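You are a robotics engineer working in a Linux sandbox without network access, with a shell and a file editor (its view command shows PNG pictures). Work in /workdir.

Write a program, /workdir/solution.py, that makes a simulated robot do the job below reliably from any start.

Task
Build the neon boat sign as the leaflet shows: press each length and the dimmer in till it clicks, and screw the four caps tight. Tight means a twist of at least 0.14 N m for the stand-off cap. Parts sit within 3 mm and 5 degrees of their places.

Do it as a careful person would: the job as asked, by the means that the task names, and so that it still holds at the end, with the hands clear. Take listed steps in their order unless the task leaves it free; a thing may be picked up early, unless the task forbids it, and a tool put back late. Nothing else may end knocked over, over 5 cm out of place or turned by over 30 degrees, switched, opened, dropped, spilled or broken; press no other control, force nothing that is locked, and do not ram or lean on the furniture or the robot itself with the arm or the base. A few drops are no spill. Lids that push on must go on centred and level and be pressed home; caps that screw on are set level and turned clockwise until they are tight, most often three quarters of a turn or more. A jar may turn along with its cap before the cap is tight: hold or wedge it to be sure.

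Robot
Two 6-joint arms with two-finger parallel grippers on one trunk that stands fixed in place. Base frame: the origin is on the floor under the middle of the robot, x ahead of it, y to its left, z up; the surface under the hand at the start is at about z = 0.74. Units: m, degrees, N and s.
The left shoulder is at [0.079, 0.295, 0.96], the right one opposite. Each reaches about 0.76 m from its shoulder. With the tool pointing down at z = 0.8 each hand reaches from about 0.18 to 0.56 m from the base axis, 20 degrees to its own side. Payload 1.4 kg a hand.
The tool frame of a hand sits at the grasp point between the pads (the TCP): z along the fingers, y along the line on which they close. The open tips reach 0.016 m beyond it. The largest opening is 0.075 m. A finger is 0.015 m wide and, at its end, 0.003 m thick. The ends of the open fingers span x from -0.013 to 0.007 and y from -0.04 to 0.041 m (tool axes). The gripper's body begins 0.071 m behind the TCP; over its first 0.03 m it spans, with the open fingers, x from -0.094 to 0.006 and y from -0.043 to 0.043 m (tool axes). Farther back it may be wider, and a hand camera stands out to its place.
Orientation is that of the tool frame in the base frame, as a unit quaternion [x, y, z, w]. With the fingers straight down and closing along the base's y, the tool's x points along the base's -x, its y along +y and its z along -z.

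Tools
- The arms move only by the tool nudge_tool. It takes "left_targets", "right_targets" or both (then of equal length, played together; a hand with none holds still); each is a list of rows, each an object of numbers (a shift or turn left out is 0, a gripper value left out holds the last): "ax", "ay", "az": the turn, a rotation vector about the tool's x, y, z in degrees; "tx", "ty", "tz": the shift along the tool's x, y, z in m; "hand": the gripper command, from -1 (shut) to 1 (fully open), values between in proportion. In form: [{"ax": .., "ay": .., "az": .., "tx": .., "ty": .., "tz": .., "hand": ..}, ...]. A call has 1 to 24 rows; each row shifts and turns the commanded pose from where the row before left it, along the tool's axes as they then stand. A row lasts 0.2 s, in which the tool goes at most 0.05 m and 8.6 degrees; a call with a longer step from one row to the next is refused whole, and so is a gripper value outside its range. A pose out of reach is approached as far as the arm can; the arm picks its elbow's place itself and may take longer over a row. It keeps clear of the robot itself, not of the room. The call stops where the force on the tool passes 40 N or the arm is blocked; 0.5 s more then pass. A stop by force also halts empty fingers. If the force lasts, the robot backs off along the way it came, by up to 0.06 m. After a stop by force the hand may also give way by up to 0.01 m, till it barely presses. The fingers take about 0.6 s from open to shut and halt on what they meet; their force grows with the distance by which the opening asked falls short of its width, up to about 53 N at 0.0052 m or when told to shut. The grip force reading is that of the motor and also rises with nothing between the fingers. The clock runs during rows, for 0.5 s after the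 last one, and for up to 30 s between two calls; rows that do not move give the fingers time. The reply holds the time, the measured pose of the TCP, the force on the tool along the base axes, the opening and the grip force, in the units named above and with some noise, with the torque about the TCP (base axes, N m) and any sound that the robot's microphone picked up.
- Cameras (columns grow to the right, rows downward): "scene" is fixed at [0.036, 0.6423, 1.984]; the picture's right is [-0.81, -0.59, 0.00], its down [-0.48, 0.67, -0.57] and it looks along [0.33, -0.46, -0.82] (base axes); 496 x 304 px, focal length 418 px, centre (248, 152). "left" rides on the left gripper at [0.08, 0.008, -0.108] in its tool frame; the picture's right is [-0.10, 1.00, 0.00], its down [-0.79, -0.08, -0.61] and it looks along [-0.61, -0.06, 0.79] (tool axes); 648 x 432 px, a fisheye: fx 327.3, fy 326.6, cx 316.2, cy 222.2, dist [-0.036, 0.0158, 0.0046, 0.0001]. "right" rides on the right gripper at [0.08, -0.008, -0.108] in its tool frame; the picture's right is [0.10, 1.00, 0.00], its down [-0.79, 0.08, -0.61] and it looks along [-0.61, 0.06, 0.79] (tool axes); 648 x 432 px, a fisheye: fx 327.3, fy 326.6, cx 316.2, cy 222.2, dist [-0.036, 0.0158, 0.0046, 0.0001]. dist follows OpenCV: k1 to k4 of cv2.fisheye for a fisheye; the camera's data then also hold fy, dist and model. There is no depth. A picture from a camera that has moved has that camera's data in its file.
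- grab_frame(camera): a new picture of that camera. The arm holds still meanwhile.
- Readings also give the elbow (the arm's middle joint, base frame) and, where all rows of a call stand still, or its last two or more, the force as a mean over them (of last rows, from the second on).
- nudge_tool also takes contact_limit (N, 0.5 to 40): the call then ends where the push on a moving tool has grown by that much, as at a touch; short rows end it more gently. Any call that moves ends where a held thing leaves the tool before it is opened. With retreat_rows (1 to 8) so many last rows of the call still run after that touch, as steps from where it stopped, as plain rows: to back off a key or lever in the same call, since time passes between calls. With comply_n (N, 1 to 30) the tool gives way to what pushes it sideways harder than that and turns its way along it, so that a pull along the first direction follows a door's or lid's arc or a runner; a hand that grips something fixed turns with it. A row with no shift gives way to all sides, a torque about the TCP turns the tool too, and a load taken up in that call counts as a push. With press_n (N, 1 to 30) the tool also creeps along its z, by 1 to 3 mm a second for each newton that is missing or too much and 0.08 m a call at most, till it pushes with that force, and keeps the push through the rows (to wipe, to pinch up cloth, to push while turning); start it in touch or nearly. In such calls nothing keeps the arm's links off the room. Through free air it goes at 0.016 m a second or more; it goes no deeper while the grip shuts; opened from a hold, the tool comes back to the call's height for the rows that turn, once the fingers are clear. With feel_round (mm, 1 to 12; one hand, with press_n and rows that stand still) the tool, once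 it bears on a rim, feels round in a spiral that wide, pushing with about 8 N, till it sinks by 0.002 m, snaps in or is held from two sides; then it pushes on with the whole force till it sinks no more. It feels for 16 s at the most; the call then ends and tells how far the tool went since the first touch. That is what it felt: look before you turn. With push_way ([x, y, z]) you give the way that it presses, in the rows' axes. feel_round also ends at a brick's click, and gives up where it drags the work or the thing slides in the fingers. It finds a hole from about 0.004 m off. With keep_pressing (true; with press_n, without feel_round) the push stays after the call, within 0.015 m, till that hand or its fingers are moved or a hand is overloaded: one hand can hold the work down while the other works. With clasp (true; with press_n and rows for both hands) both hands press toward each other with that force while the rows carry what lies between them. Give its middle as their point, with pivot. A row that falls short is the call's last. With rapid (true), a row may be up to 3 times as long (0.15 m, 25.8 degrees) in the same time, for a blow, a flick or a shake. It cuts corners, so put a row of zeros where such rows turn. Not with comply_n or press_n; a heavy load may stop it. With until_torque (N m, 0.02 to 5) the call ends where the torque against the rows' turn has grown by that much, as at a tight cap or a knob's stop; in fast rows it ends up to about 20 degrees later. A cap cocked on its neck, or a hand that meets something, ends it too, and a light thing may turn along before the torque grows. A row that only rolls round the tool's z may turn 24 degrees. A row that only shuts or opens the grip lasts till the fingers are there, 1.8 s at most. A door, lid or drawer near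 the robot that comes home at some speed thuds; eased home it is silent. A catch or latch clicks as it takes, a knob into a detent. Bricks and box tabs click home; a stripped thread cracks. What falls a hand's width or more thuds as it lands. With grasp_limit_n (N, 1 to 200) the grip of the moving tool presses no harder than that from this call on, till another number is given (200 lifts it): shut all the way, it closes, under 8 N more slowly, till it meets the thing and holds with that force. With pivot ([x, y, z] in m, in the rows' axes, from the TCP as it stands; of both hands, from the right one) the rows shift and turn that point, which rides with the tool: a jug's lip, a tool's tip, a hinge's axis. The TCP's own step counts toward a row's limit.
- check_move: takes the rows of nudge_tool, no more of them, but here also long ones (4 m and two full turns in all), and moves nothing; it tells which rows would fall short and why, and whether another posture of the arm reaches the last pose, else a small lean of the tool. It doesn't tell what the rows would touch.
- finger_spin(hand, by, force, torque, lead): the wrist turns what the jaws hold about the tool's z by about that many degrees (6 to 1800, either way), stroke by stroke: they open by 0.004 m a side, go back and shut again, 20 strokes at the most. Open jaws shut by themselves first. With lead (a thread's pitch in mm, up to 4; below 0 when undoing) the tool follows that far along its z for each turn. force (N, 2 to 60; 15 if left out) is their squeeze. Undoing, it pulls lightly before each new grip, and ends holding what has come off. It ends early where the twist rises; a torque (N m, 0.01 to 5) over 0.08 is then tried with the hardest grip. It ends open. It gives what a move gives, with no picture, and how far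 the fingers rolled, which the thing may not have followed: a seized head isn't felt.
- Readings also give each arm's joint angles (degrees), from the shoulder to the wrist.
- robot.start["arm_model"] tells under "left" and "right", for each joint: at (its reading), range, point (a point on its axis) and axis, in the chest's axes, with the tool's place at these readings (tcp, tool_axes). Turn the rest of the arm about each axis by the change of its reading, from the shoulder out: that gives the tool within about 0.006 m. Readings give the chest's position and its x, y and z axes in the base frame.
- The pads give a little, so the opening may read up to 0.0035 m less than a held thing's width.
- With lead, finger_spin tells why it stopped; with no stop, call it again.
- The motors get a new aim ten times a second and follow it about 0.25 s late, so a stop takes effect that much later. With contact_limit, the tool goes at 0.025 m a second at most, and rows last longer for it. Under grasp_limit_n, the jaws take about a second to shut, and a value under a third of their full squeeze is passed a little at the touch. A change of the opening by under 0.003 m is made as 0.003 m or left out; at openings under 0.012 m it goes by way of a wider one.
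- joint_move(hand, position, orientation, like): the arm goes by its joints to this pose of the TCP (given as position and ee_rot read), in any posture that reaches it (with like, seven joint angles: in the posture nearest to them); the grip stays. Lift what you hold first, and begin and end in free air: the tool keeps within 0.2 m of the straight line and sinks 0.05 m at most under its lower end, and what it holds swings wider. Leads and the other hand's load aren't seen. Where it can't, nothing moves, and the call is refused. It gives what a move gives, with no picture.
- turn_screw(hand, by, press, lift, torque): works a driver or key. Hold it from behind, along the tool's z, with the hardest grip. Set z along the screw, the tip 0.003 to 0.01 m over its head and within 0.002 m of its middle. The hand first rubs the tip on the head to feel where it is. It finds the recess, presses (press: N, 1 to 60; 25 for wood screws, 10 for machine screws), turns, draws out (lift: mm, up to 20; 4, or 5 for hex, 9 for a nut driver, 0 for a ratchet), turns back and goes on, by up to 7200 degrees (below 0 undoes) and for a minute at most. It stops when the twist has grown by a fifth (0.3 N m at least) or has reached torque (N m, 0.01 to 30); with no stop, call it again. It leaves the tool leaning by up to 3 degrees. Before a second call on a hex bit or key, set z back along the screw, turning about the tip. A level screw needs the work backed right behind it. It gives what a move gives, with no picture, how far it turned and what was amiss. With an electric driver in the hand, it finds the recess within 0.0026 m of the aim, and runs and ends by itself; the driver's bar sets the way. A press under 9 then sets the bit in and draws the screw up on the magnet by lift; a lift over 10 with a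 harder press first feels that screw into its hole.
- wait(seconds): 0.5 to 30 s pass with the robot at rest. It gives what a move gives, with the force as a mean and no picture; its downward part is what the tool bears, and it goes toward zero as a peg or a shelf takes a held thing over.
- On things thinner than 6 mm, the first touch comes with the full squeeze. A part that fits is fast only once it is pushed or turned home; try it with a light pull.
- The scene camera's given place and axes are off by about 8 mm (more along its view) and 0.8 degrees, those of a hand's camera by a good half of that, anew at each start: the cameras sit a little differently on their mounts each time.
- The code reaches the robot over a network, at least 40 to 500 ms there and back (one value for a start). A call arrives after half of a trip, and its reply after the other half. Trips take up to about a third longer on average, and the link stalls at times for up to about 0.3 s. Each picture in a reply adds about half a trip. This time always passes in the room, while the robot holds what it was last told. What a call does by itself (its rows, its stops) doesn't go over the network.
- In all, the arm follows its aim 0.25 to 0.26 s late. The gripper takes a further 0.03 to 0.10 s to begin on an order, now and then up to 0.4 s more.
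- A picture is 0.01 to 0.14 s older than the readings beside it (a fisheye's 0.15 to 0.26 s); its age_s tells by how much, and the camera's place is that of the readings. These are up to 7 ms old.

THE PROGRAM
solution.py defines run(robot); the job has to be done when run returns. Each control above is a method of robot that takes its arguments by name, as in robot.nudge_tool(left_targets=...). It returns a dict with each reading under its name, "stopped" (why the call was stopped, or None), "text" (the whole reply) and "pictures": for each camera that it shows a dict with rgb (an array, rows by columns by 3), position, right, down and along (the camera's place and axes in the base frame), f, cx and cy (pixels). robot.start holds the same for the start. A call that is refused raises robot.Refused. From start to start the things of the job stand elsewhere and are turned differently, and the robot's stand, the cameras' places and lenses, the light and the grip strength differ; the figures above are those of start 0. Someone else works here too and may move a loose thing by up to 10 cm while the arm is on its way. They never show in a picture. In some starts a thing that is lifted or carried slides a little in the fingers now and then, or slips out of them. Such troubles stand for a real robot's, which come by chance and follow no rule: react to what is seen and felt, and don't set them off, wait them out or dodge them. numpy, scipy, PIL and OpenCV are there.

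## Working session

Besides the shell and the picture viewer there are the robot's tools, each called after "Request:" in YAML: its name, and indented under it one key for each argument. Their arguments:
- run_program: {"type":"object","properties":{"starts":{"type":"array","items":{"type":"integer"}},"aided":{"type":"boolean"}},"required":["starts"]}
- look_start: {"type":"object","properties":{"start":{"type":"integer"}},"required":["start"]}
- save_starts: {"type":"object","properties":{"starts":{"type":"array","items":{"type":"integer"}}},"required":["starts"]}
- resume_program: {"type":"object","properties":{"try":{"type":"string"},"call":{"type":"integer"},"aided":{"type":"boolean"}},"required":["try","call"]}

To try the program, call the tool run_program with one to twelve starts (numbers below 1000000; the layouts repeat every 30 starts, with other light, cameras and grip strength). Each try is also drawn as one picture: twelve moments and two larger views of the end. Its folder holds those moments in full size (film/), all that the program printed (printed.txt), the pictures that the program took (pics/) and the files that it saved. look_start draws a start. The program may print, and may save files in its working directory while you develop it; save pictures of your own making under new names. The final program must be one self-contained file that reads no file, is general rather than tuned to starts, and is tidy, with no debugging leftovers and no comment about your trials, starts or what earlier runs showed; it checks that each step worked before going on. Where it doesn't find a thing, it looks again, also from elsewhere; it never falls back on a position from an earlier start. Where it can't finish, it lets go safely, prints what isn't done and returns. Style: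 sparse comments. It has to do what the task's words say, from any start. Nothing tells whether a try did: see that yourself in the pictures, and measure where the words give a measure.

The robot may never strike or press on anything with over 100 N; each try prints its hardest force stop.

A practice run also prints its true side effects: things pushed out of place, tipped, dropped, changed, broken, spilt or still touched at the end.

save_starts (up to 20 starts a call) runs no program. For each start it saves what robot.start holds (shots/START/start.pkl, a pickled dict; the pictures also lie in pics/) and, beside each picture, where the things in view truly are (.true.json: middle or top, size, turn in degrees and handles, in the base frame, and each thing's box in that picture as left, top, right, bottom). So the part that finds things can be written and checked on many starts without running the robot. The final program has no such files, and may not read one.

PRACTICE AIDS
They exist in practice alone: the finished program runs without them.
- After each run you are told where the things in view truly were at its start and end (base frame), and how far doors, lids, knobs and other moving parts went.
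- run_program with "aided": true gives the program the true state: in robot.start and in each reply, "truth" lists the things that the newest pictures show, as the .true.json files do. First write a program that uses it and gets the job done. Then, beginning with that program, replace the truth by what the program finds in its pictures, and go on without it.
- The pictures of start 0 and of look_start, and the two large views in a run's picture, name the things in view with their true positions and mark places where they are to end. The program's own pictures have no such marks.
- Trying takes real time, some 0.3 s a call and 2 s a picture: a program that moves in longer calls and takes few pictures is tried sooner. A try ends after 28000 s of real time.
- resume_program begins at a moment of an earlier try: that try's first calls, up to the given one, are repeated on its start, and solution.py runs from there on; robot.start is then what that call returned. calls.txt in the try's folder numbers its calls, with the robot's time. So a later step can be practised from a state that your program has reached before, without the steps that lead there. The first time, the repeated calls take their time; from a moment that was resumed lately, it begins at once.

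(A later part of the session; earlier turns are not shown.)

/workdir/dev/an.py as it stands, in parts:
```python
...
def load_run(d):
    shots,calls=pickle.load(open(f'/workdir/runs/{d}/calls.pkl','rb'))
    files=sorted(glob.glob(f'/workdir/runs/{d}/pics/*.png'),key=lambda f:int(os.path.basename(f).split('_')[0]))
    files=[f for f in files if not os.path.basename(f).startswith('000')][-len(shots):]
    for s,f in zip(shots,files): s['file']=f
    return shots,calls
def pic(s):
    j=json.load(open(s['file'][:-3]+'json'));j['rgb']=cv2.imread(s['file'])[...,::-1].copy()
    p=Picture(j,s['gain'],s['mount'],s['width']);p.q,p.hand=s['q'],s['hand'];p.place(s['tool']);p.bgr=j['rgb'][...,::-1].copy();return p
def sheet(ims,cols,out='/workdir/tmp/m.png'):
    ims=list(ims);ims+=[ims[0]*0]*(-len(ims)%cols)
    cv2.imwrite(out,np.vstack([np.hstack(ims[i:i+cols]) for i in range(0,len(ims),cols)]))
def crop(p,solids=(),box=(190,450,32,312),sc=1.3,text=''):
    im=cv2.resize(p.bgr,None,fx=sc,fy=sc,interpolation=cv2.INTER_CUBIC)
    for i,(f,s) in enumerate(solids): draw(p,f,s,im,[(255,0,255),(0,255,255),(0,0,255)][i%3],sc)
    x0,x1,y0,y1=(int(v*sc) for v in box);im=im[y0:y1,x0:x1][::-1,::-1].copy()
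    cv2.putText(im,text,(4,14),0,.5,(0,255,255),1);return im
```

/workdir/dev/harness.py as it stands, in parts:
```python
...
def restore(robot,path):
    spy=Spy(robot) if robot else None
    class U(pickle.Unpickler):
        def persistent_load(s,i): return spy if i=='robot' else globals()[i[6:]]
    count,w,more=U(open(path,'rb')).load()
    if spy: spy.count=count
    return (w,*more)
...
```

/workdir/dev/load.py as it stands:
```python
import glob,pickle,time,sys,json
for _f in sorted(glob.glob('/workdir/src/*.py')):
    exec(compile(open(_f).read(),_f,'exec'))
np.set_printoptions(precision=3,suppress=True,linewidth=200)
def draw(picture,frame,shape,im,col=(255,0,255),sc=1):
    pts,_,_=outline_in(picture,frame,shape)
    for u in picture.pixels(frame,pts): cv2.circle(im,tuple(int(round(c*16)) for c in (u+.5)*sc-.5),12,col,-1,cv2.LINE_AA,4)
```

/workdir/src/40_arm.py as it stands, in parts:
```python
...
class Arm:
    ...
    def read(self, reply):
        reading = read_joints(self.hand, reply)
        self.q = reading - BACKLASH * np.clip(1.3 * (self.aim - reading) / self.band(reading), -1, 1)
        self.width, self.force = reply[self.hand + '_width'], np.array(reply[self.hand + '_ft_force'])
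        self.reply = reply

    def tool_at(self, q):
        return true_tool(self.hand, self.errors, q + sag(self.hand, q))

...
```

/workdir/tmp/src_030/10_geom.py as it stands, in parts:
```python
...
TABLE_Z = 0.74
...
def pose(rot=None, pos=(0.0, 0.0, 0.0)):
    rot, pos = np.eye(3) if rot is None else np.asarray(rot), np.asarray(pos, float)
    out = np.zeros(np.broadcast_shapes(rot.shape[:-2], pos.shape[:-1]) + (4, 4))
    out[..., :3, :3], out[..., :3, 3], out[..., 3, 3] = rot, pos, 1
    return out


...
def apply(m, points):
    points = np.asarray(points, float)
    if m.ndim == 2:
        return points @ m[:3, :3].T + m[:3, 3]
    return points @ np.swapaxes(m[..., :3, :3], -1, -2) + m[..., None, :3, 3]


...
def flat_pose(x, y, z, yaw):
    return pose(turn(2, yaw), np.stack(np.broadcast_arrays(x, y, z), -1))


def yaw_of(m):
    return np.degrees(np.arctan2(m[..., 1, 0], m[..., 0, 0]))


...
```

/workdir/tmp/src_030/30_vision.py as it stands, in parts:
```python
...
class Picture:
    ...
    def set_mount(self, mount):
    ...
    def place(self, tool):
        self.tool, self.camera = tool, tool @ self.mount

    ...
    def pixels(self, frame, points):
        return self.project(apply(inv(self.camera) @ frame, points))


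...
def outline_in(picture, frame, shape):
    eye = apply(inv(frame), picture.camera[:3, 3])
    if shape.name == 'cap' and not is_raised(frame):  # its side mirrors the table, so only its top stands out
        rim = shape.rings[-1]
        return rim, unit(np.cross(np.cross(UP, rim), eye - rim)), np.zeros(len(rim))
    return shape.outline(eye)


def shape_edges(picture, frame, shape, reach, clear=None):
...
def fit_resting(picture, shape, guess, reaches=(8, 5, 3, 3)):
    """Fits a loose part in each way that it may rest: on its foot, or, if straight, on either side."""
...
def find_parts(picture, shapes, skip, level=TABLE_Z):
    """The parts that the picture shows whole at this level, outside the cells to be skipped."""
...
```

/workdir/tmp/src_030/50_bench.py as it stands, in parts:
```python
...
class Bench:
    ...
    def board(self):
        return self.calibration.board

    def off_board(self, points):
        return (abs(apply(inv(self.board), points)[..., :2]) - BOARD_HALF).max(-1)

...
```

```bash
cd /workdir; cat src/30_vision.py
```

```text
# ---------------------------------------------------------------- pictures

TABLE_RGB = np.array([76.0, 130.0, 102.0])
COLOURS = {  # hue from, to; saturation from, to; least brightness
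    'table': (136, 168, 0.27, 0.54, 35), 'red': (-14, 15, 0.48, 1, 65), 'orange': (16, 41, 0.55, 1, 115),
    'yellow': (43, 72, 0.42, 1, 100), 'green': (105, 141, 0.54, 1, 65), 'blue': (196, 225, 0.58, 1, 85),
    'purple': (255, 298, 0.35, 1, 75), 'pink': (310, 348, 0.22, 0.75, 100), 'white': (0, 360, 0, 0.22, 135),
    'grey': (0, 360, 0, 0.2, 72), 'floor': (195, 235, 0.25, 0.7, 45)}


def sample(image, at):
    at = np.asarray(at, np.float32)
    if not at.size:
        return np.zeros(at.shape[:2] + image.shape[2:], np.float32)
    return cv2.remap(image, at[..., 0], at[..., 1], cv2.INTER_LINEAR)


def disc(radius):
    return cv2.getStructuringElement(cv2.MORPH_ELLIPSE, (2 * radius + 1,) * 2)


def table_gain(rgb, otherwise):
    """Channel gains that give the green table top its usual colour."""
    pixels = rgb[:340:3, ::3].reshape(-1, 3).astype(float)
    r, g, b = pixels.T
    green = (g > 1.35 * r) & (g < 2.2 * r) & (g > 1.1 * b) & (g < 1.55 * b) & (g > 60)
    return TABLE_RGB / np.median(pixels[green], 0) if green.sum() > 600 else otherwise


def membership(hue, saturation, value, colour, shade):
    if colour == 'steel':  # it takes on the light and the colours around it
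        return ((0.35 - saturation) / 0.15).clip(0, 1) * np.minimum((value - 35) / 70, (235 - value) / 45).clip(0, 1)
    low, high, pale, strong, dim = COLOURS[colour]
    tinted = ((hue - low) % 360 <= high - low) & (saturation >= pale) & (saturation <= strong)
    return tinted * np.maximum(value >= dim, shade * (value >= 0.56 * dim))


class Picture:
    def __init__(self, shot, gain, mount, opening):
        self.focal, self.centre = np.array([shot['f'], shot['fy']]), np.array([shot['cx'], shot['cy']])
        self.raw, self.gain, self.dist, self.opening = shot['rgb'], np.float32(gain), shot['dist'], opening
        self.camera, self.tool, self.masks = None, None, {}
        self.set_mount(mount)

    def rgb(self):
        return cv2.GaussianBlur(np.float32(self.raw), (0, 0), 0.7) * self.gain

    def hsv(self):
        return cv2.cvtColor(self.rgb, cv2.COLOR_RGB2HSV)

    def shrink(self):
        """Frees the memory of all that can be computed again."""
        self.masks.clear()
        for name in ('rgb', 'hsv'):
            vars(self).pop(name, None)

    def set_mount(self, mount):
        self.mount = mount
        clear = np.zeros(self.raw.shape[:2], np.uint8)
        cv2.circle(clear, tuple(int(c) for c in self.centre), int(1.07 * self.focal[0]), 1, -1)
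        slides = grid((0.008, -0.05), np.linspace(-0.062, 0.062, 5), (-0.052, -0.09))
        solids = [slides] + [finger(FINGER_RINGS[i:i + 2].reshape(-1, 3), side, self.opening)
                             for side in (1, -1) for i in range(3)]
        for solid in solids:
            cv2.fillConvexPoly(clear, cv2.convexHull(self.project(apply(inv(mount), solid)).astype(np.int32)), 0)
        self.clear = cv2.erode(clear, disc(4), borderValue=0).astype(np.float32)

    def place(self, tool):
        self.tool, self.camera = tool, tool @ self.mount

    def project(self, points):
        off = np.maximum(norm(points[..., :2]), 1e-9)
        angle = np.minimum(np.arctan2(off, points[..., 2]), 1.5)
        bent = angle * np.polyval([*self.dist[::-1], 1], angle ** 2)
        return points[..., :2] * (bent / off)[..., None] * self.focal + self.centre

    def mask(self, colour, shade=0.0):
        """One where the picture has this colour, and the given value where it has it in shade."""
        if (colour, shade) not in self.masks:
            self.masks[colour, shade] = np.float32(membership(*np.moveaxis(self.hsv, -1, 0), colour, shade))
        return self.masks[colour, shade]

    def pixels(self, frame, points):
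        return self.project(apply(inv(self.camera) @ frame, points))


def plane_points(half, step, z=0.0):
    x, y = (np.arange(-h, h + step / 2, step) for h in half)
    return np.stack(np.broadcast_arrays(x, y[:, None], z), -1)


# ---------------------------------------------------------------- fitting models to edges

def profiles(picture, to_camera, points, across, reach):
    """Pixel rows across the given points, in half-pixel steps, and a pixel's size at each."""
    at, across = apply(to_camera, points), across @ to_camera[:3, :3].T
    size = norm(at) / picture.focal[0]
    steps = np.arange(-2 * reach, 2 * reach + 1) / 2
    return picture.project(at[:, None] + (across * size[:, None])[:, None] * steps[:, None]), size, steps


def summit(strength, choice, steps):
    rows, best = np.arange(len(choice)), choice.argmax(1).clip(2, len(steps) - 3)
    a, b, c = (strength[rows, best + d] for d in (-2, 0, 2))
    return steps[best] + np.clip(0.5 * (a - c) / np.minimum(a - 2 * b + c, -1e-6), -0.75, 0.75), choice[rows, best]


def measure_edges(picture, to_camera, points, across, reach, inside, clear):
    """Finds, across each point, where a mask ends. Gives offsets (px), pixel sizes, found and visible."""
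    at, size, steps = profiles(picture, to_camera, points, across, reach + 3)
    rgb, member, free = sample(picture.rgb, at), sample(inside, at), sample(clear, at)
    strength, steps = norm(rgb[:, 6:-2] - rgb[:, 2:-6]), steps[4:-4]
    gate = (member[:, :-8] - member[:, 8:]).clip(0) * free[:, :-8] * free[:, 8:]
    offset, score = summit(strength, np.minimum(strength, 30 + strength / 4) * gate * (1 - 0.3 * (steps / reach) ** 2), steps)
    return offset, size, score > 10, free[:, len(steps) // 2:len(steps) // 2 + 9].min(1) > 0.5


def measure_lines(picture, to_camera, points, across, reach, widths, clear):
    """The same for thin light lines of the given apparent widths."""
    at, size, steps = profiles(picture, to_camera, points, across, reach + 14)
    grey, free = sample(picture.rgb, at).min(-1), sample(clear, at)
    half = np.clip(np.rint(widths / size), 2, 11).astype(int)[:, None]
    rows, columns = np.arange(len(points))[:, None], np.arange(24, len(steps) - 24)
    left, right = grey[rows, columns - 2 * half], grey[rows, columns + 2 * half]
    strength = sum(grey[rows, columns + k * (half // 2)] for k in (-1, 0, 1)) / 3 - (left + right) / 2
    gate = (abs(left - right) < 0.5 * strength) * free[rows, columns - 2 * half] * free[rows, columns + 2 * half]
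    offset, score = summit(strength, np.minimum(strength, 20 + strength / 4) * gate, steps[columns])
    visible = (free[:, len(steps) // 2] > 0.5) & (widths / size > 1.2)
    return offset, size, (score > 11) & visible, visible


def variances(spreads):
    return np.diag(np.r_[spreads[:3], np.radians(spreads[3:])] ** 2)


class Fit:
    """Refines a pose on measured edges. The guess is trusted as far as the spreads (m, degrees, or a covariance) about
    the pivot say. Glare may move all edges outward alike, by about the swell (px)."""

    def __init__(self, measure, guess, spreads, reaches, pivot=(0, 0, 0), start=None, swell=0.001):
        prior = np.eye(7) / swell ** 2
        prior[:6, :6] = np.linalg.inv(spreads if np.ndim(spreads) == 2 else variances(spreads))
        about = pose(None, pivot)
        self.pose = guess if start is None else start
        for reach in reaches:
            points, across, offset, size, found, visible, trust = (np.concatenate(c) for c in zip(*measure(self.pose, reach)))
            jac = (np.c_[across, np.cross(points - pivot, across), size] / size[:, None])[found]
            away, step = np.r_[untwist(inv(guess @ about) @ self.pose @ about), 0], np.zeros(7)
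            for scale in (reach, reach / 2, reach / 4, reach / 4):
                weight = trust[found] / (1 + ((offset[found] - jac @ step) / scale) ** 2) ** 2
                information = jac.T @ (jac * weight[:, None])
                step = np.linalg.solve(information + prior, jac.T @ (weight * offset[found]) - prior @ away)
            self.pose = self.pose @ about @ twist(step[:6]) @ inv(about)
        miss = np.full(len(offset), 9.0)
        miss[found] = abs(offset[found] - jac @ step)
        self.count, self.visible = int((miss < 1.2).sum()), int((visible | found).sum())
        self.share = self.count / max(self.visible, 1)
        self.misfit = np.mean(np.minimum(miss[visible | found], 2) ** 2) if self.visible else 4.0
        self.information, self.covariance = information[:6, :6], np.linalg.inv(information + prior)[:6, :6]
        self.swell=step[6] #dbg
        self.surprise = (away + step) @ prior @ (away + step)


def outline_in(picture, frame, shape):
    eye = apply(inv(frame), picture.camera[:3, 3])
    if shape.name == 'cap' and not is_raised(frame):  # its side mirrors the table, so only its top stands out
        rim = shape.rings[-1]
        return rim, unit(np.cross(np.cross(UP, rim), eye - rim)), np.zeros(len(rim))
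    return shape.outline(eye)


def shape_edges(picture, frame, shape, reach, clear=None):
    to_camera = inv(picture.camera) @ frame
    points, across, _ = outline_in(picture, frame, shape)
    clear = picture.clear if clear is None else clear
    shade = 0.45 if is_raised(frame) else 0.7
    found = measure_edges(picture, to_camera, points, across, reach, picture.mask(shape.colour, shade), clear)
    return points, across, *found, np.ones(len(points))


def fit_shape(pictures, shape, guess, spreads, reaches, pivot=(0, 0, 0), start=None):
    return Fit(lambda frame, reach: [shape_edges(p, frame, shape, reach) for p in pictures],
               guess, spreads, reaches, pivot, start, 0.5)


def fit_mount(hand, pictures):
    """Finds the camera's true place on the hand from the outline of the fingers."""
    def outline(picture):
        points, across = [], []
        for corners, side in zip(FINGER_CORNERS, (SIDE[hand], -SIDE[hand])):
            c = finger(corners, side, picture.opening)
            for a, b, count, ends in ((0, 1, 2, 0.3), (1, 2, 7, 0.1), (2, 3, 10, 0.12), (5, 4, 14, 0.08)):
                at = c[a] + np.linspace(ends, 1 - ends, count)[:, None] * (c[b] - c[a])
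                points.append(at)
                across.append(side * unit(np.cross(c[b] - c[a], at - eye)))
        return np.concatenate(points), np.concatenate(across)

    def backdrop(picture):
        return picture.mask('table') + picture.mask('floor') * (picture.hsv[..., 2] > 80)

    def measure(to_camera, reach):
        for p, (points, across) in zip(pictures, outlines):
            found = measure_edges(p, to_camera, points, across, reach, 1 - backdrop(p), np.ones_like(p.clear))
            yield points, across, *found, np.ones(len(points))

    eye, nominal = MOUNT[hand][:3, 3], inv(MOUNT[hand])
    outlines = [outline(p) for p in pictures]
    sideways = np.arange(-10.5, 11, 1.5)
    shifts, score = grid(sideways, sideways, np.arange(-24, 25, 3)) @ nominal[:3, :3] * MM, 0
    for p, (points, across) in zip(pictures, outlines):
        outer, inner = (sample(backdrop(p), p.project(apply(nominal, points + side * across + shifts[:, None])))
                        for side in (MM, -MM))
        score = score + (outer - inner).sum(1)
    fit = Fit(measure, nominal, (0.006,) * 3 + (0.35,) * 3, (6, 4, 3, 3), eye,
              nominal @ pose(None, shifts[score.argmax()]))
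    log('mount',hand,fit.count,fit.share,np.sqrt(np.diag(fit.covariance))*S6,untwist(fit.pose@MOUNT[hand])*S6) #dbg
    return inv(fit.pose) if fit.count > 80 else None


# ---------------------------------------------------------------- seeing the board

def printed_lines(places):
    lines = [apply(p.seat, p.shape.line[1:-1]) * (1, 1, 0) for p in places if p.state == 'empty' and p.shape.width < 0.013]
    lines = [resample(line, 0.005) for line in lines] or [np.zeros((2, 3))]
    return np.concatenate(lines), np.concatenate([tangents(line) for line in lines])


def board_rim():
    t = np.linspace(-0.95, 0.95, 30)
    sides = [(np.c_[t, t * 0 + s], (0, s, 0)) for s in (1, -1)] + [(np.c_[t * 0 + s, t], (s, 0, 0)) for s in (1, -1)]
    points = np.concatenate([at * (BOARD_HALF - 0.0005) for at, _ in sides])
    return np.c_[points, np.zeros(len(points))], np.repeat([out for _, out in sides], len(t), 0).astype(float)


def covered(picture, solids):
    """The picture's clear pixels, less those behind the given (pose, shape) pairs."""
    clear = picture.clear.astype(np.uint8)
    for frame, shape in solids:
        rings = picture.pixels(frame, shape.rings).astype(np.int32)
        for pair in zip(rings, rings[1:]):
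            cv2.fillConvexPoly(clear, cv2.convexHull(np.concatenate(pair)), 0)
    return cv2.erode(clear, disc(2)).astype(np.float32)


def fit_board(picture, places, guess, spreads, reaches, held=(), start=None):
    lines, along = printed_lines(places)
    rim, outward = board_rim()
    solids = [(p.seat, p.shape) for p in places if p.state == 'seated' and p.shape.width < 0.013]
    solids += [(p.seat, STUD) for p in places if p.state == 'empty' and p.shape.name == 'cap']
    cores = np.concatenate([apply(seat, shape.core) for seat, shape in solids] + [np.zeros((0, 3))])
    clear = covered(picture, held)
    bare = covered(picture, [*held, *[(guess @ p.seat, p.shape) for p in places if p.state != 'empty']])

    def measure(frame, reach):
        to_camera = inv(picture.camera) @ frame
        eye = inv(to_camera)[:3, 3]
        across = unit(np.cross(along, lines - eye))
        widths = 0.003 * abs(np.sum(across * np.cross(UP, along), 1))
        yield lines, across, *measure_lines(picture, to_camera, lines, across, reach, widths, bare), np.full(len(lines), 2.0)
        far = np.sum((eye - rim) * outward, 1) < 0
        across = unit(np.cross(np.cross(UP, outward), eye - rim))[far]
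        offset, size, found, visible = measure_edges(picture, to_camera, rim[far], across, reach, 1 - picture.mask('table'), bare)
        yield rim[far], across, offset, size, found, visible & (eye[2] > 0.3 * norm(eye - rim[far])), np.full(far.sum(), 0.4)
        for seat, shape in solids:
            points, across, offset, size, found, visible, trust = shape_edges(picture, frame @ seat, shape, reach, clear)
            points, across = apply(seat, points), across @ seat[:3, :3].T
            free, mirrored = in_view(eye, points + 0.0015 * across, cores), across[:, 2] < -0.5
            yield points, across, offset, size, found & free, visible & free & ~mirrored, trust * (1.0 if shape is STUD else 0.4)

    return Fit(measure, guess, spreads, reaches, apply(inv(guess), picture.tool[:3, 3]), start)


def best_match(image, anchors, patterns, weights):
    """Lays each pattern of weighted points (in cells) at each anchor; gives the best score and anchor of each."""
    flat = np.array([1, image.shape[1]])
    anchors, patterns = np.rint(anchors).astype(int), np.rint(patterns).astype(int)
    scores = np.array([image.take((anchors @ flat)[:, None] + p, mode='clip') @ np.float32(weights) for p in patterns @ flat])
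    return scores.max(1), anchors[scores.argmax(1)]


def spun(points, yaws):
    return apply(pose(turn(2, np.asarray(yaws, float))), points)[..., :2]


def align_board(picture, places, guess):
    """Slides, turns and scales the pattern of lines and parts till it lies on the picture."""
    step, half = 0.002, np.array([0.28, 0.24])
    at = picture.pixels(guess, plane_points(half, step))
    light = cv2.morphologyEx(sample(picture.hsv[..., 2], at), cv2.MORPH_TOPHAT, disc(5))
    image = cv2.GaussianBlur(np.minimum(light, 30) * sample(picture.clear, at), (0, 0), 1.3)
    points = np.concatenate([apply(p.seat, p.shape.line[::2]) for p in places])
    scales, yaws = grid(np.arange(0.88, 1.13, 0.04), np.arange(-6, 7, 2)).T
    scores, cells = best_match(image, half / step + grid(*[np.arange(-24, 25, 2)] * 2),
                               spun(points, yaws) * scales[:, None, None] / step, np.ones(len(points)))
    best, eye = scores.argmax(), apply(inv(guess), picture.camera[:3, 3])
    return guess @ pose(turn(2, yaws[best]), eye + (np.r_[cells[best] * step - half, 0] - eye) / scales[best])


def find_board_near(picture, places, guesses):
    fits = [fit_board(picture, places, align_board(picture, places, g), (0.03,) * 3 + (5,) * 3, (10, 8, 6, 4, 3, 3))
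            for g in guesses]
    best = max(fits, key=lambda f: f.count)
    return best if best.count > 90 and best.share > 0.6 else None


def search_board(picture, places):
    """Looks for the board anywhere on the table; gives its fit or None."""
    step, half, middle = 0.012, np.array([0.48, 0.66]), flat_pose(0.45, 0, BOARD_Z, 0)
    at = picture.pixels(middle, plane_points(half, step))
    dark = ((picture.hsv[..., 2] < 85) & (picture.mask('table') + picture.mask('floor') == 0)).astype(np.float32)
    image = sample(cv2.blur((dark - picture.mask('table')) * picture.clear, (7, 7)), at)
    points, yaws = plane_points((0.21, 0.165), 0.03).reshape(-1, 3), np.arange(0, 180, 5)
    outside = (abs(points[:, :2]) - BOARD_HALF).max(1)
    scores, cells = best_match(image, grid(np.arange(20, 61), np.arange(20, 91)), spun(points, yaws) / step,
                               -np.sign(outside.round(3)))
    crosswise = abs((yaws - yaws[scores.argmax()]) % 180 - 90) < 45
    for best in (scores.argmax(), np.where(crosswise, scores, -np.inf).argmax()):
        fit = find_board_near(picture, places, [middle @ flat_pose(*cells[best] * step - half, 0, yaws[best] + about)
                                                for about in (0, 180)])
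        if fit:
            return fit
    return None


# ---------------------------------------------------------------- seeing the parts

TABLE = flat_pose(0.5, 0, TABLE_Z, 0)
TABLE_HALF, CELL = (0.42, 0.84), 0.003
STRAY_Z = BOARD_Z + 0.007
WIDE = (16, 10, 6, 4, 3)


class Thing:
    """A loose part: from how far away it was seen, the places that it does not fit, and how often it has been moved."""

    def __init__(self, shape, frame, distance=0.6):
        self.shape, self.pose, self.distance = shape, settled(frame), distance
        self.foot_known, self.misfits, self.carries = False, [], 0


def is_raised(frame):
    return frame[2, 3] > TABLE_Z + 0.012


def settled(frame):
    return frame if is_raised(frame) else flat_pose(*frame[:2, 3], TABLE_Z, yaw_of(frame))


@functools.cache
def pattern(shape):
    """Points on a part (weight 1) and around it (negative), from the middle of its line, for a number of yaws."""
    points = plane_points((shape.radius + 0.012,) * 2, 0.002).reshape(-1, 3)
    away = norm(points[:, None] - shape.line).min(1) - shape.width / 2
    if shape.width > 0.025:
        away = np.maximum(away, abs(points[:, 0]) - shape.line[-1, 0])
    inside, around = points[away < -0.001][::5], points[abs(away - 0.009) < 0.002][::5]
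    anchor = shape.line[len(shape.line) // 2]
    yaws = np.arange(0, 1 if len(shape.line) == 1 else 360 // len(shape.turns), 7.5)
    return (yaws, spun(anchor[None], yaws)[:, 0], spun(np.r_[inside, around] - anchor, yaws) / CELL,
            np.r_[np.ones(len(inside)), np.full(len(around), -0.5)])


def fit_resting(picture, shape, guess, reaches=(8, 5, 3, 3)):
    """Fits a loose part in each way that it may rest: on its foot, or, if straight, on either side."""
    shape, height = shape.upright, 0.001 + 0.007 * norm(guess[:3, 3] - picture.camera[:3, 3])
    spreads = (0.02, 0.02, 0.006, 8, 8, 20) if is_raised(guess) else (0.02, 0.02, height, 0.3, 0.3, 20)
    ways = [(shape, guess)]
    if shape.on_side:
        ways += [(shape.on_side, guess @ pose(turn(2, half))) for half in (0, 180)]
    return [(s, fit_shape([picture], s, g, spreads, reaches)) for s, g in ways]


def likeliest(ways):
    return min(ways, key=lambda way: way[1].misfit)


def shows_crease(picture, shape, frame):
    """Whether a length on its side has the sharp edge of its foot where this pose puts it."""
    to_camera, edge = inv(picture.camera) @ frame, shape.line[1:-1] + (0, 0.0075, 0.012)
    across = unit(np.cross(inv(to_camera)[:3, 3] - edge, (1, 0, 0)))
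    light = np.median(sample(picture.rgb.sum(-1), profiles(picture, to_camera, edge, across, 3)[0]), 0)
    log('  crease %.2f'%np.log(light[:-6] / light[6:]).max()) #dbg
    return (light[:-6] / light[6:]).max() > 1.25


def top_view(picture, height):
    """Where the cells of the table top lie in the picture, and which of them it shows well."""
    points = apply(shifted(TABLE, height * UP), plane_points(TABLE_HALF, CELL))
    at = picture.pixels(np.eye(4), points)
    rays = picture.camera[:3, 3] - points
    distance = norm(rays)
    return at, sample(picture.clear, at) * (distance < 0.6) * (rays[..., 2] > 0.4 * distance)


def tint(shape):
    return 'grey' if shape.colour in ('white', 'steel') else shape.colour


def find_parts(picture, shapes, skip, level=TABLE_Z):
    """The parts that the picture shows whole at this level, outside the cells to be skipped."""
    at, clear = top_view(picture, level - TABLE_Z + 0.008)
    things = []
    for colour in sorted({tint(s) for s in shapes}):
        kinds = [s for s in shapes if tint(s) == colour]
        member = sample(picture.mask(colour), at) * clear * ~skip
        table = sample(picture.mask('table') if level == TABLE_Z else 1 - picture.mask(colour), at) * clear
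        image = np.float32(member - table)
        blobs = cv2.morphologyEx(np.uint8(member > 0.5), cv2.MORPH_OPEN, np.ones((2, 2), np.uint8))
        count, labels, boxes, _ = cv2.connectedComponentsWithStats(blobs)
        for label in range(1, count):
            x, y, w, h, area = boxes[label]
            if area > 1500 or table[max(y - 3, 0):y + h + 3, max(x - 3, 0):x + w + 3].sum() < 2 * (w + h):
                continue
            blob = cv2.dilate(np.uint8(labels[y:y + h, x:x + w] == label), disc(1))
            cells = np.argwhere(blob)[:, ::-1] + (x, y)
            for _ in range(3):
                thing = (image[cells[:, 1], cells[:, 0]] > 0.5).sum() > 20 and match_blob(picture, kinds, image, cells, level)
                if not thing:
                    break
                things.append(thing)
                line = apply(inv(TABLE) @ thing.pose, thing.shape.line)[:, :2]
                cells = cells[norm(cells[:, None] * CELL - TABLE_HALF - line).min(1) > thing.shape.width / 2 + 0.012]
    return things


def match_blob(picture, kinds, image, cells, level):
    """Explains a blob, or a piece of it, by the kind of part that fits best."""
    matches = []
    for shape in kinds:
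        yaws, anchors, points, weights = pattern(shape)
        scores, at = best_match(image, cells[::1 + len(cells) // 150], points, weights)
        best = scores.argmax()
        if scores[best] > 0.55 * abs(weights).sum():
            x, y = TABLE[:2, 3] + at[best] * CELL - TABLE_HALF - anchors[best]
            matches.append((scores[best], shape, flat_pose(x, y, level, yaws[best])))
    for _, shape, guess in sorted(matches, key=lambda m: -m[0])[:2]:
        shape, fit = likeliest(fit_resting(picture, shape, guess))
        if abs(fit.pose[2, 3] - level) < (0.016 if is_raised(guess) else 0.009) and is_whole(picture, shape, fit.pose):
            return Thing(shape, fit.pose, norm(fit.pose[:3, 3] - picture.camera[:3, 3]))
    return None


def is_whole(picture, shape, frame):
    """Whether the part's outline shows all round; on the open table, at both its ends too."""
    _, _, offset, _, found, _, _ = shape_edges(picture, frame, shape, 3)
    good, end = found & (abs(offset) < 1.5), outline_in(picture, frame, shape)[2]
    if is_raised(frame):
        return good.mean() > 0.6
    return good.mean() > (0.87 if shape.name == 'cap' else 0.7) and all(good[end == e].sum() >= 0.55 * (end == e).sum() for e in (1, 2))


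def coverage(picture, shape, frame):
    """Along a part at this pose: how many points the picture shows, and how many of them in the part's colour."""
    points = shape.rings[-1] * (0.6, 0.6, 1) if shape.name == 'cap' else shape.line + 0.013 * UP
    at = picture.pixels(frame, points[None])
    clear = sample(picture.clear, at) > 0.9
    return np.array([clear.sum(), (sample(picture.mask(tint(shape)), at)[clear] > 0.5).sum()])
```

```bash
cd /workdir; cat tmp/np2.py; echo ------; cat dev/an.py; echo -----; ls runs | tail -15; cat runs/030_start26/log.txt | grep -n -i -B3 -A12 "dimmer" | cut -c1-220 | head -80
```

```text
exec(open('/workdir/dev/an.py').read())
job,=restore(None,f'/workdir/runs/030_start22/ck_c55.pkl')
b=job.bench
place=[p for p in b.places if p.shape.name=='pennant'][0];th=[t for t in b.things if t.shape.name=='pennant'][0]
arms=list(job.arms.values())
print([(t.shape.name,round(apart(t,th),3)) for t in b.things if apart(t,th)<.15])
for bench in (b,b.without([t for t in b.things if t.shape.name=='long gleam'][0])):
    pl=Planner(bench,arms,th,place,[]);m=pl.rake();print(m and m.cost)
    home=homeward(arms[0],th.pose)
    for heading in (0,-18,18,-36,36):
        outward=turn(2,np.degrees(np.arctan2(-home[1],-home[0]))+heading)
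        print(heading,[pl.has_room(th.pose,-outward[:,0],d+.022) for d in (.07,.055,.04,.025)])
r=Relief(b);im=np.uint8(((r.fine-TABLE_Z)*8000).clip(0,255));im=cv2.cvtColor(im,cv2.COLOR_GRAY2BGR)
bare=cv2.resize(np.uint8(b.bare),None,fx=3,fy=3,interpolation=cv2.INTER_NEAREST);im[...,1]=np.maximum(im[...,1],bare*70)
cv2.imwrite('tmp/m2.png',cv2.resize(im[700:1300,250:].transpose(1,0,2)[::-1,::-1],None,fx=1.2,fy=1.2))
print(arms[0].errors.round(3))
------
exec(open('/workdir/dev/load.py').read())
import os
_src=open('/workdir/dev/harness.py').read().replace("open('log.txt','w')","sys.stdout");exec(_src)
def load_run(d):
    shots,calls=pickle.load(open(f'/workdir/runs/{d}/calls.pkl','rb'))
    files=sorted(glob.glob(f'/workdir/runs/{d}/pics/*.png'),key=lambda f:int(os.path.basename(f).split('_')[0]))
    files=[f for f in files if not os.path.basename(f).startswith('000')][-len(shots):]
    for s,f in zip(shots,files): s['file']=f
    return shots,calls
def pic(s):
    j=json.load(open(s['file'][:-3]+'json'));j['rgb']=cv2.imread(s['file'])[...,::-1].copy()
    p=Picture(j,s['gain'],s['mount'],s['width']);p.q,p.hand=s['q'],s['hand'];p.place(s['tool']);p.bgr=j['rgb'][...,::-1].copy();return p
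def sheet(ims,cols,out='/workdir/tmp/m.png'):
    ims=list(ims);ims+=[ims[0]*0]*(-len(ims)%cols)
    cv2.imwrite(out,np.vstack([np.hstack(ims[i:i+cols]) for i in range(0,len(ims),cols)]))
def crop(p,solids=(),box=(190,450,32,312),sc=1.3,text=''):
    im=cv2.resize(p.bgr,None,fx=sc,fy=sc,interpolation=cv2.INTER_CUBIC)
    for i,(f,s) in enumerate(solids): draw(p,f,s,im,[(255,0,255),(0,255,255),(0,0,255)][i%3],sc)
    x0,x1,y0,y1=(int(v*sc) for v in box);im=im[y0:y1,x0:x1][::-1,::-1].copy()
    cv2.putText(im,text,(4,14),0,.5,(0,255,255),1);return im
-----
029_start4
029_start7
029_start8
030_start0
030_start11
030_start13
030_start14
030_start17
030_start19
030_start22
030_start26
030_start4
030_start5
030_start7
030_start9
3-mount left 257 0.648989898989899 [0.21 0.53 0.27 0.12 0.12 0.18] [-0.11  3.15 -1.82  0.43 -0.24 -0.02]
4-mount right 260 0.6565656565656566 [0.21 0.55 0.29 0.13 0.13 0.18] [-0.76  3.99  7.26  0.4   0.09  0.49]
5-checkpoint survey call 53 t 104.1
6:THINGS [('short gleam', [0.423, 0.361]), ('jib', [0.547, 0.264]), ('dimmer', [0.665, 0.048]), ('deck line', [0.548, 0.431]), ('long gleam', [0.715, 0.259]), ('mast', [0.453, 0.205]), ('mainsail', [0.554, 0.137]), ('pen
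7-checkpoint c53 call 53 t 104.1
8-  FOOT 24 eye [ 82.84 136.98 150.26] [5.2, 16.5] False
9-  crease 0.53
10-  spot 24 long gleam 50 0.98 sd 1.4 [ 0.79 -1.46 -0.94 -0.   -0.03 -0.1 ]
11-MOVE long gleam left cost 8.8 rake [-0.01  0.05] from [0.72 0.26 0.74] to [ 0.11 -0.05] hold [ -5.84 -15.55  15.39] tilt 44 t 124.0 call 56
12-  UNSETTLED [-0.31 -0.5   1.68 -1.    0.    0.05]
13-  ways [18.9, 5.1, 16.9]
14-  spot 25 long gleam 50 0.98 sd 1.3 [-1.56 -0.93 -0.92 -0.   -0.03 -0.17]
15-  rake miss [ 0.3   1.03  3.87 -1.18  0.13 -0.44] F [-16.    2.4   5.3] []
16-  raked miss [ -8.94  -2.1  -12.88  -0.58   2.42   0.1 ] F [ 8.8 -1.5 -2.7]
17-  RAKED [('long gleam', array([0.69, 0.26, 0.74]))] []
18-checkpoint c69 call 69 t 150.4
--
78-  PRESSED long gleam True short 0.0
79-  end 299.9
80-checkpoint c139 call 139 t 299.9
81:MOVE dimmer left cost 12.9 carry [0.44 0.43] from [0.66 0.05 0.74] to [-0.15  0.06] hold [ 1.52 14.06 23.33] tilt 41 t 299.9 call 139
82-  overlook slant 56 tilt 8 back 0.09 cost 7.3
83-  ways [127.1]
84:  spot 48 dimmer 11 0.25 sd 3.0 [ -1.56 -10.01  -4.03   0.     0.    13.81]
85:TROUBLE the dimmer does not lie where it was seen 
86-checkpoint c142 call 142 t 312.0
87-  search 49 [0.66 0.05] [] [([0.661, 0.05, 0.75], -4.0, 0)]
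88-  search 50 [0.66 0.05] [] [([0.661, 0.05, 0.75], -4.0, 0)]
89-  search 51 [0.66 0.05] [] [([0.661, 0.05, 0.75], -4.0, 0)]
90-  search 52 [0.64 0.09] [] [([0.661, 0.05, 0.75], -4.0, 0)]
91-  search 53 [ 0.64 -0.09] [] [([0.661, 0.05, 0.75], -4.0, 0)]
92-  search 54 [0.46 0.09] [] [([0.661, 0.05, 0.75], -4.0, 0)]
93-  search 55 [0.64 0.27] [] [([0.661, 0.05, 0.75], -4.0, 0)]
94-  search 56 [ 0.46 -0.09] [] [([0.661, 0.05, 0.75], -4.0, 0)]
95-  search 57 [0.46 0.27] [] [([0.661, 0.05, 0.75], -4.0, 0)]
96-  search 58 [ 0.64 -0.27] [] [([0.661, 0.05, 0.75], -4.0, 0)]
97-  search 59 [ 0.46 -0.27] [] [([0.661, 0.05, 0.75], -4.0, 0)]
--
137-  search 97 [0.28 0.63] [] [([0.661, 0.05, 0.75], -4.0, 0)]
138-  search 98 [ 0.46 -0.63] [] [([0.661, 0.05, 0.75], -4.0, 0)]
139-  search 99 [ 0.28 -0.63] [] [([0.661, 0.05, 0.75], -4.0, 0)]
140:LOST no dimmer can be found within reach
141-END 677.1 [('long gleam', 'seated')]
```

```bash
cd /workdir; cat tmp/v2.py; python3 tmp/v2.py 030_start26:48,49,50,51
```

```text
exec(open('/workdir/dev/an.py').read())
ims=[]
for a in sys.argv[1:]:
    d,ns=a.split(':');shots,_=load_run(d)
    for n in ns.split(','):
        im=cv2.resize(cv2.imread(shots[int(n)]['file']),None,fx=.62,fy=.62,interpolation=cv2.INTER_AREA)[::-1,::-1].copy();cv2.putText(im,d[4:]+' '+n,(4,14),0,.5,(0,255,255),1);ims.append(im)
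sheet(ims,3)
```

View /workdir/tmp/m.png

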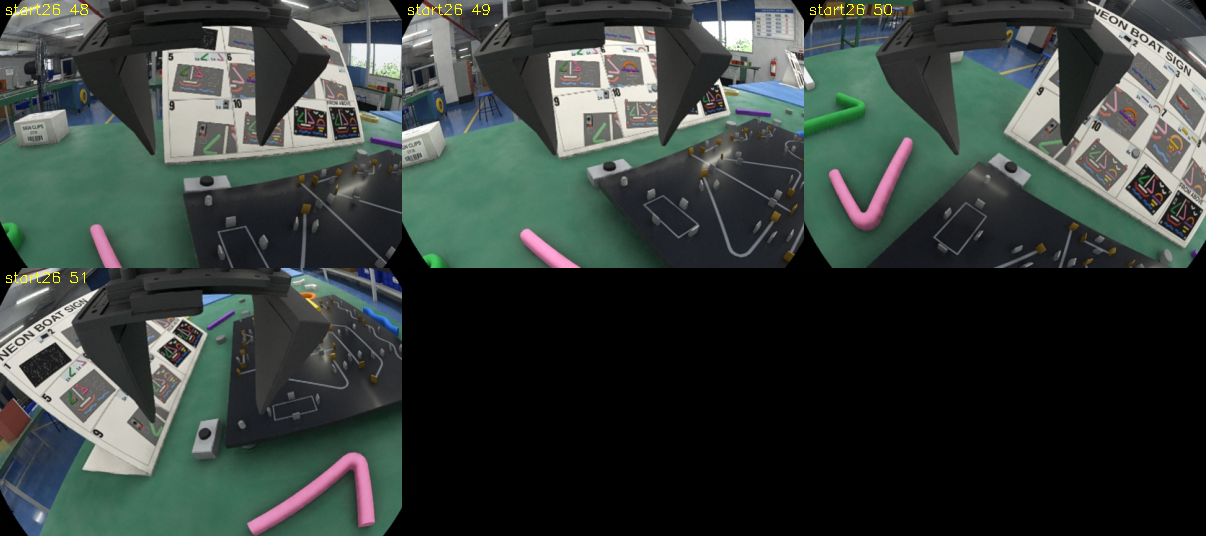

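```bash
cd /workdir; cat > tmp/d26.py <<'E'
exec(open('/workdir/dev/an.py').read())
job,=restore(None,'/workdir/runs/030_start26/ck_c139.pkl')
b=job.bench;shots,_=load_run('030_start26')
dim=[p.shape for p in b.places if p.shape.name=='dimmer'][0]
th=[t for t in b.things if t.shape is dim][0];print(th.pose[:3,3],yaw_of(th.pose),th.distance,b.board[:3,3],yaw_of(b.board),b.off_board(apply(th.pose,dim.points)).min())
true=flat_pose(.661,.05,TABLE_Z,-4+90)
ims=[]
for n in list(range(0,24))+[48,49,50,51,52,53,54,55,57]:
    p=pic(shots[n])
    if n<24: p.set_mount(job.arms[p.hand].mount);p.place(job.arms[p.hand].tool_at(p.q))
    at=p.pixels(true,np.zeros((1,3)))[0]
    if not(0<at[0]<648 and 0<at[1]<432) or not p.clear[int(at[1]),int(at[0])]: continue
    f=find_parts(p,[dim],b.off_board(b.cells)<.003)
    fit=fit_resting(p,dim,true)[0][1]
    _,_,offset,_,found,_,_=shape_edges(p,fit.pose,dim,3);good=found&(abs(offset)<1.5);end=outline_in(p,fit.pose,dim)[2]
    print(n,p.camera[:3,3],[t.pose[:3,3].round(3) for t in f],'fit %.2f'%fit.share,fit.pose[:3,3]*1000,'%.2f'%good.mean(),[(good[end==e].sum(),(end==e).sum()) for e in(1,2)])
    x,y=at.astype(int);x=np.clip(x,60,588);y=np.clip(y,60,372)
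    ims.append(crop(p,[(fit.pose,dim)],(x-60,x+60,y-60,y+60),2,str(n)))
sheet(ims,6)
E
python3 tmp/d26.py
```

```text
[0.66 0.05 0.74] 86.68931728798633 0.4839041219908916 [ 0.5  -0.1   0.77] -90.10422094226702 0.01887593504964652
2 [0.38 0.31 1.03] [array([0.67, 0.05, 0.74])] fit 0.70 [664.36  48.12 739.1 ] 0.73 [(np.int64(7), np.int64(10)), (np.int64(9), np.int64(10))]
4 [0.21 0.14 1.06] [] fit 0.66 [663.92  48.07 739.64] 0.66 [(np.int64(7), np.int64(10)), (np.int64(10), np.int64(10))]
7 [0.39 0.03 0.9 ] [] fit 0.48 [666.94  48.66 738.14] 0.50 [(np.int64(4), np.int64(10)), (np.int64(6), np.int64(10))]
8 [ 0.36 -0.08  0.88] [] fit 0.34 [664.41  47.9  739.04] 0.36 [(np.int64(2), np.int64(10)), (np.int64(5), np.int64(10))]
10 [0.36 0.05 0.95] [] fit 0.50 [664.06  48.22 739.88] 0.55 [(np.int64(6), np.int64(10)), (np.int64(7), np.int64(10))]
11 [ 0.38 -0.03  0.94] [] fit 0.55 [664.73  48.07 739.  ] 0.57 [(np.int64(6), np.int64(10)), (np.int64(7), np.int64(10))]
14 [ 0.38 -0.31  1.04] [] fit 0.59 [665.19  49.19 739.3 ] 0.59 [(np.int64(8), np.int64(10)), (np.int64(8), np.int64(10))]
17 [ 0.31 -0.14  1.05] [] fit 0.57 [665.81  47.25 739.08] 0.57 [(np.int64(6), np.int64(10)), (np.int64(8), np.int64(10))]
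18 [ 0.41 -0.05  0.96] [] fit 0.55 [663.68  48.24 738.66] 0.52 [(np.int64(6), np.int64(10)), (np.int64(6), np.int64(10))]
20 [ 0.37 -0.09  0.91] [] fit 0.39 [667.1   49.75 738.56] 0.41 [(np.int64(2), np.int64(10)), (np.int64(5), np.int64(10))]
21 [ 0.45 -0.13  0.97] [array([0.66, 0.05, 0.74])] fit 0.70 [664.19  47.33 738.89] 0.70 [(np.int64(9), np.int64(10)), (np.int64(9), np.int64(10))]
48 [0.48 0.09 0.88] [] fit 0.52 [664.07  48.3  738.92] 0.57 [(np.int64(7), np.int64(10)), (np.int64(6), np.int64(10))]
49 [0.48 0.14 0.89] [] fit 0.59 [665.26  48.   738.82] 0.61 [(np.int64(7), np.int64(10)), (np.int64(9), np.int64(10))]
50 [0.48 0.03 0.91] [] fit 0.59 [664.79  47.71 739.14] 0.61 [(np.int64(7), np.int64(10)), (np.int64(8), np.int64(10))]
51 [0.56 0.2  0.92] [] fit 0.66 [664.11  48.27 739.31] 0.66 [(np.int64(7), np.int64(10)), (np.int64(9), np.int64(10))]
52 [0.47 0.16 0.92] [] fit 0.59 [664.36  48.45 738.96] 0.59 [(np.int64(6), np.int64(10)), (np.int64(8), np.int64(10))]
53 [ 0.46 -0.16  0.91] [] fit 0.38 [663.49  47.78 739.56] 0.27 [(np.int64(1), np.int64(10)), (np.int64(7), np.int64(10))]
55 [0.47 0.29 0.93] [] fit 0.70 [665.05  48.08 738.75] 0.70 [(np.int64(7), np.int64(10)), (np.int64(10), np.int64(10))]
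```

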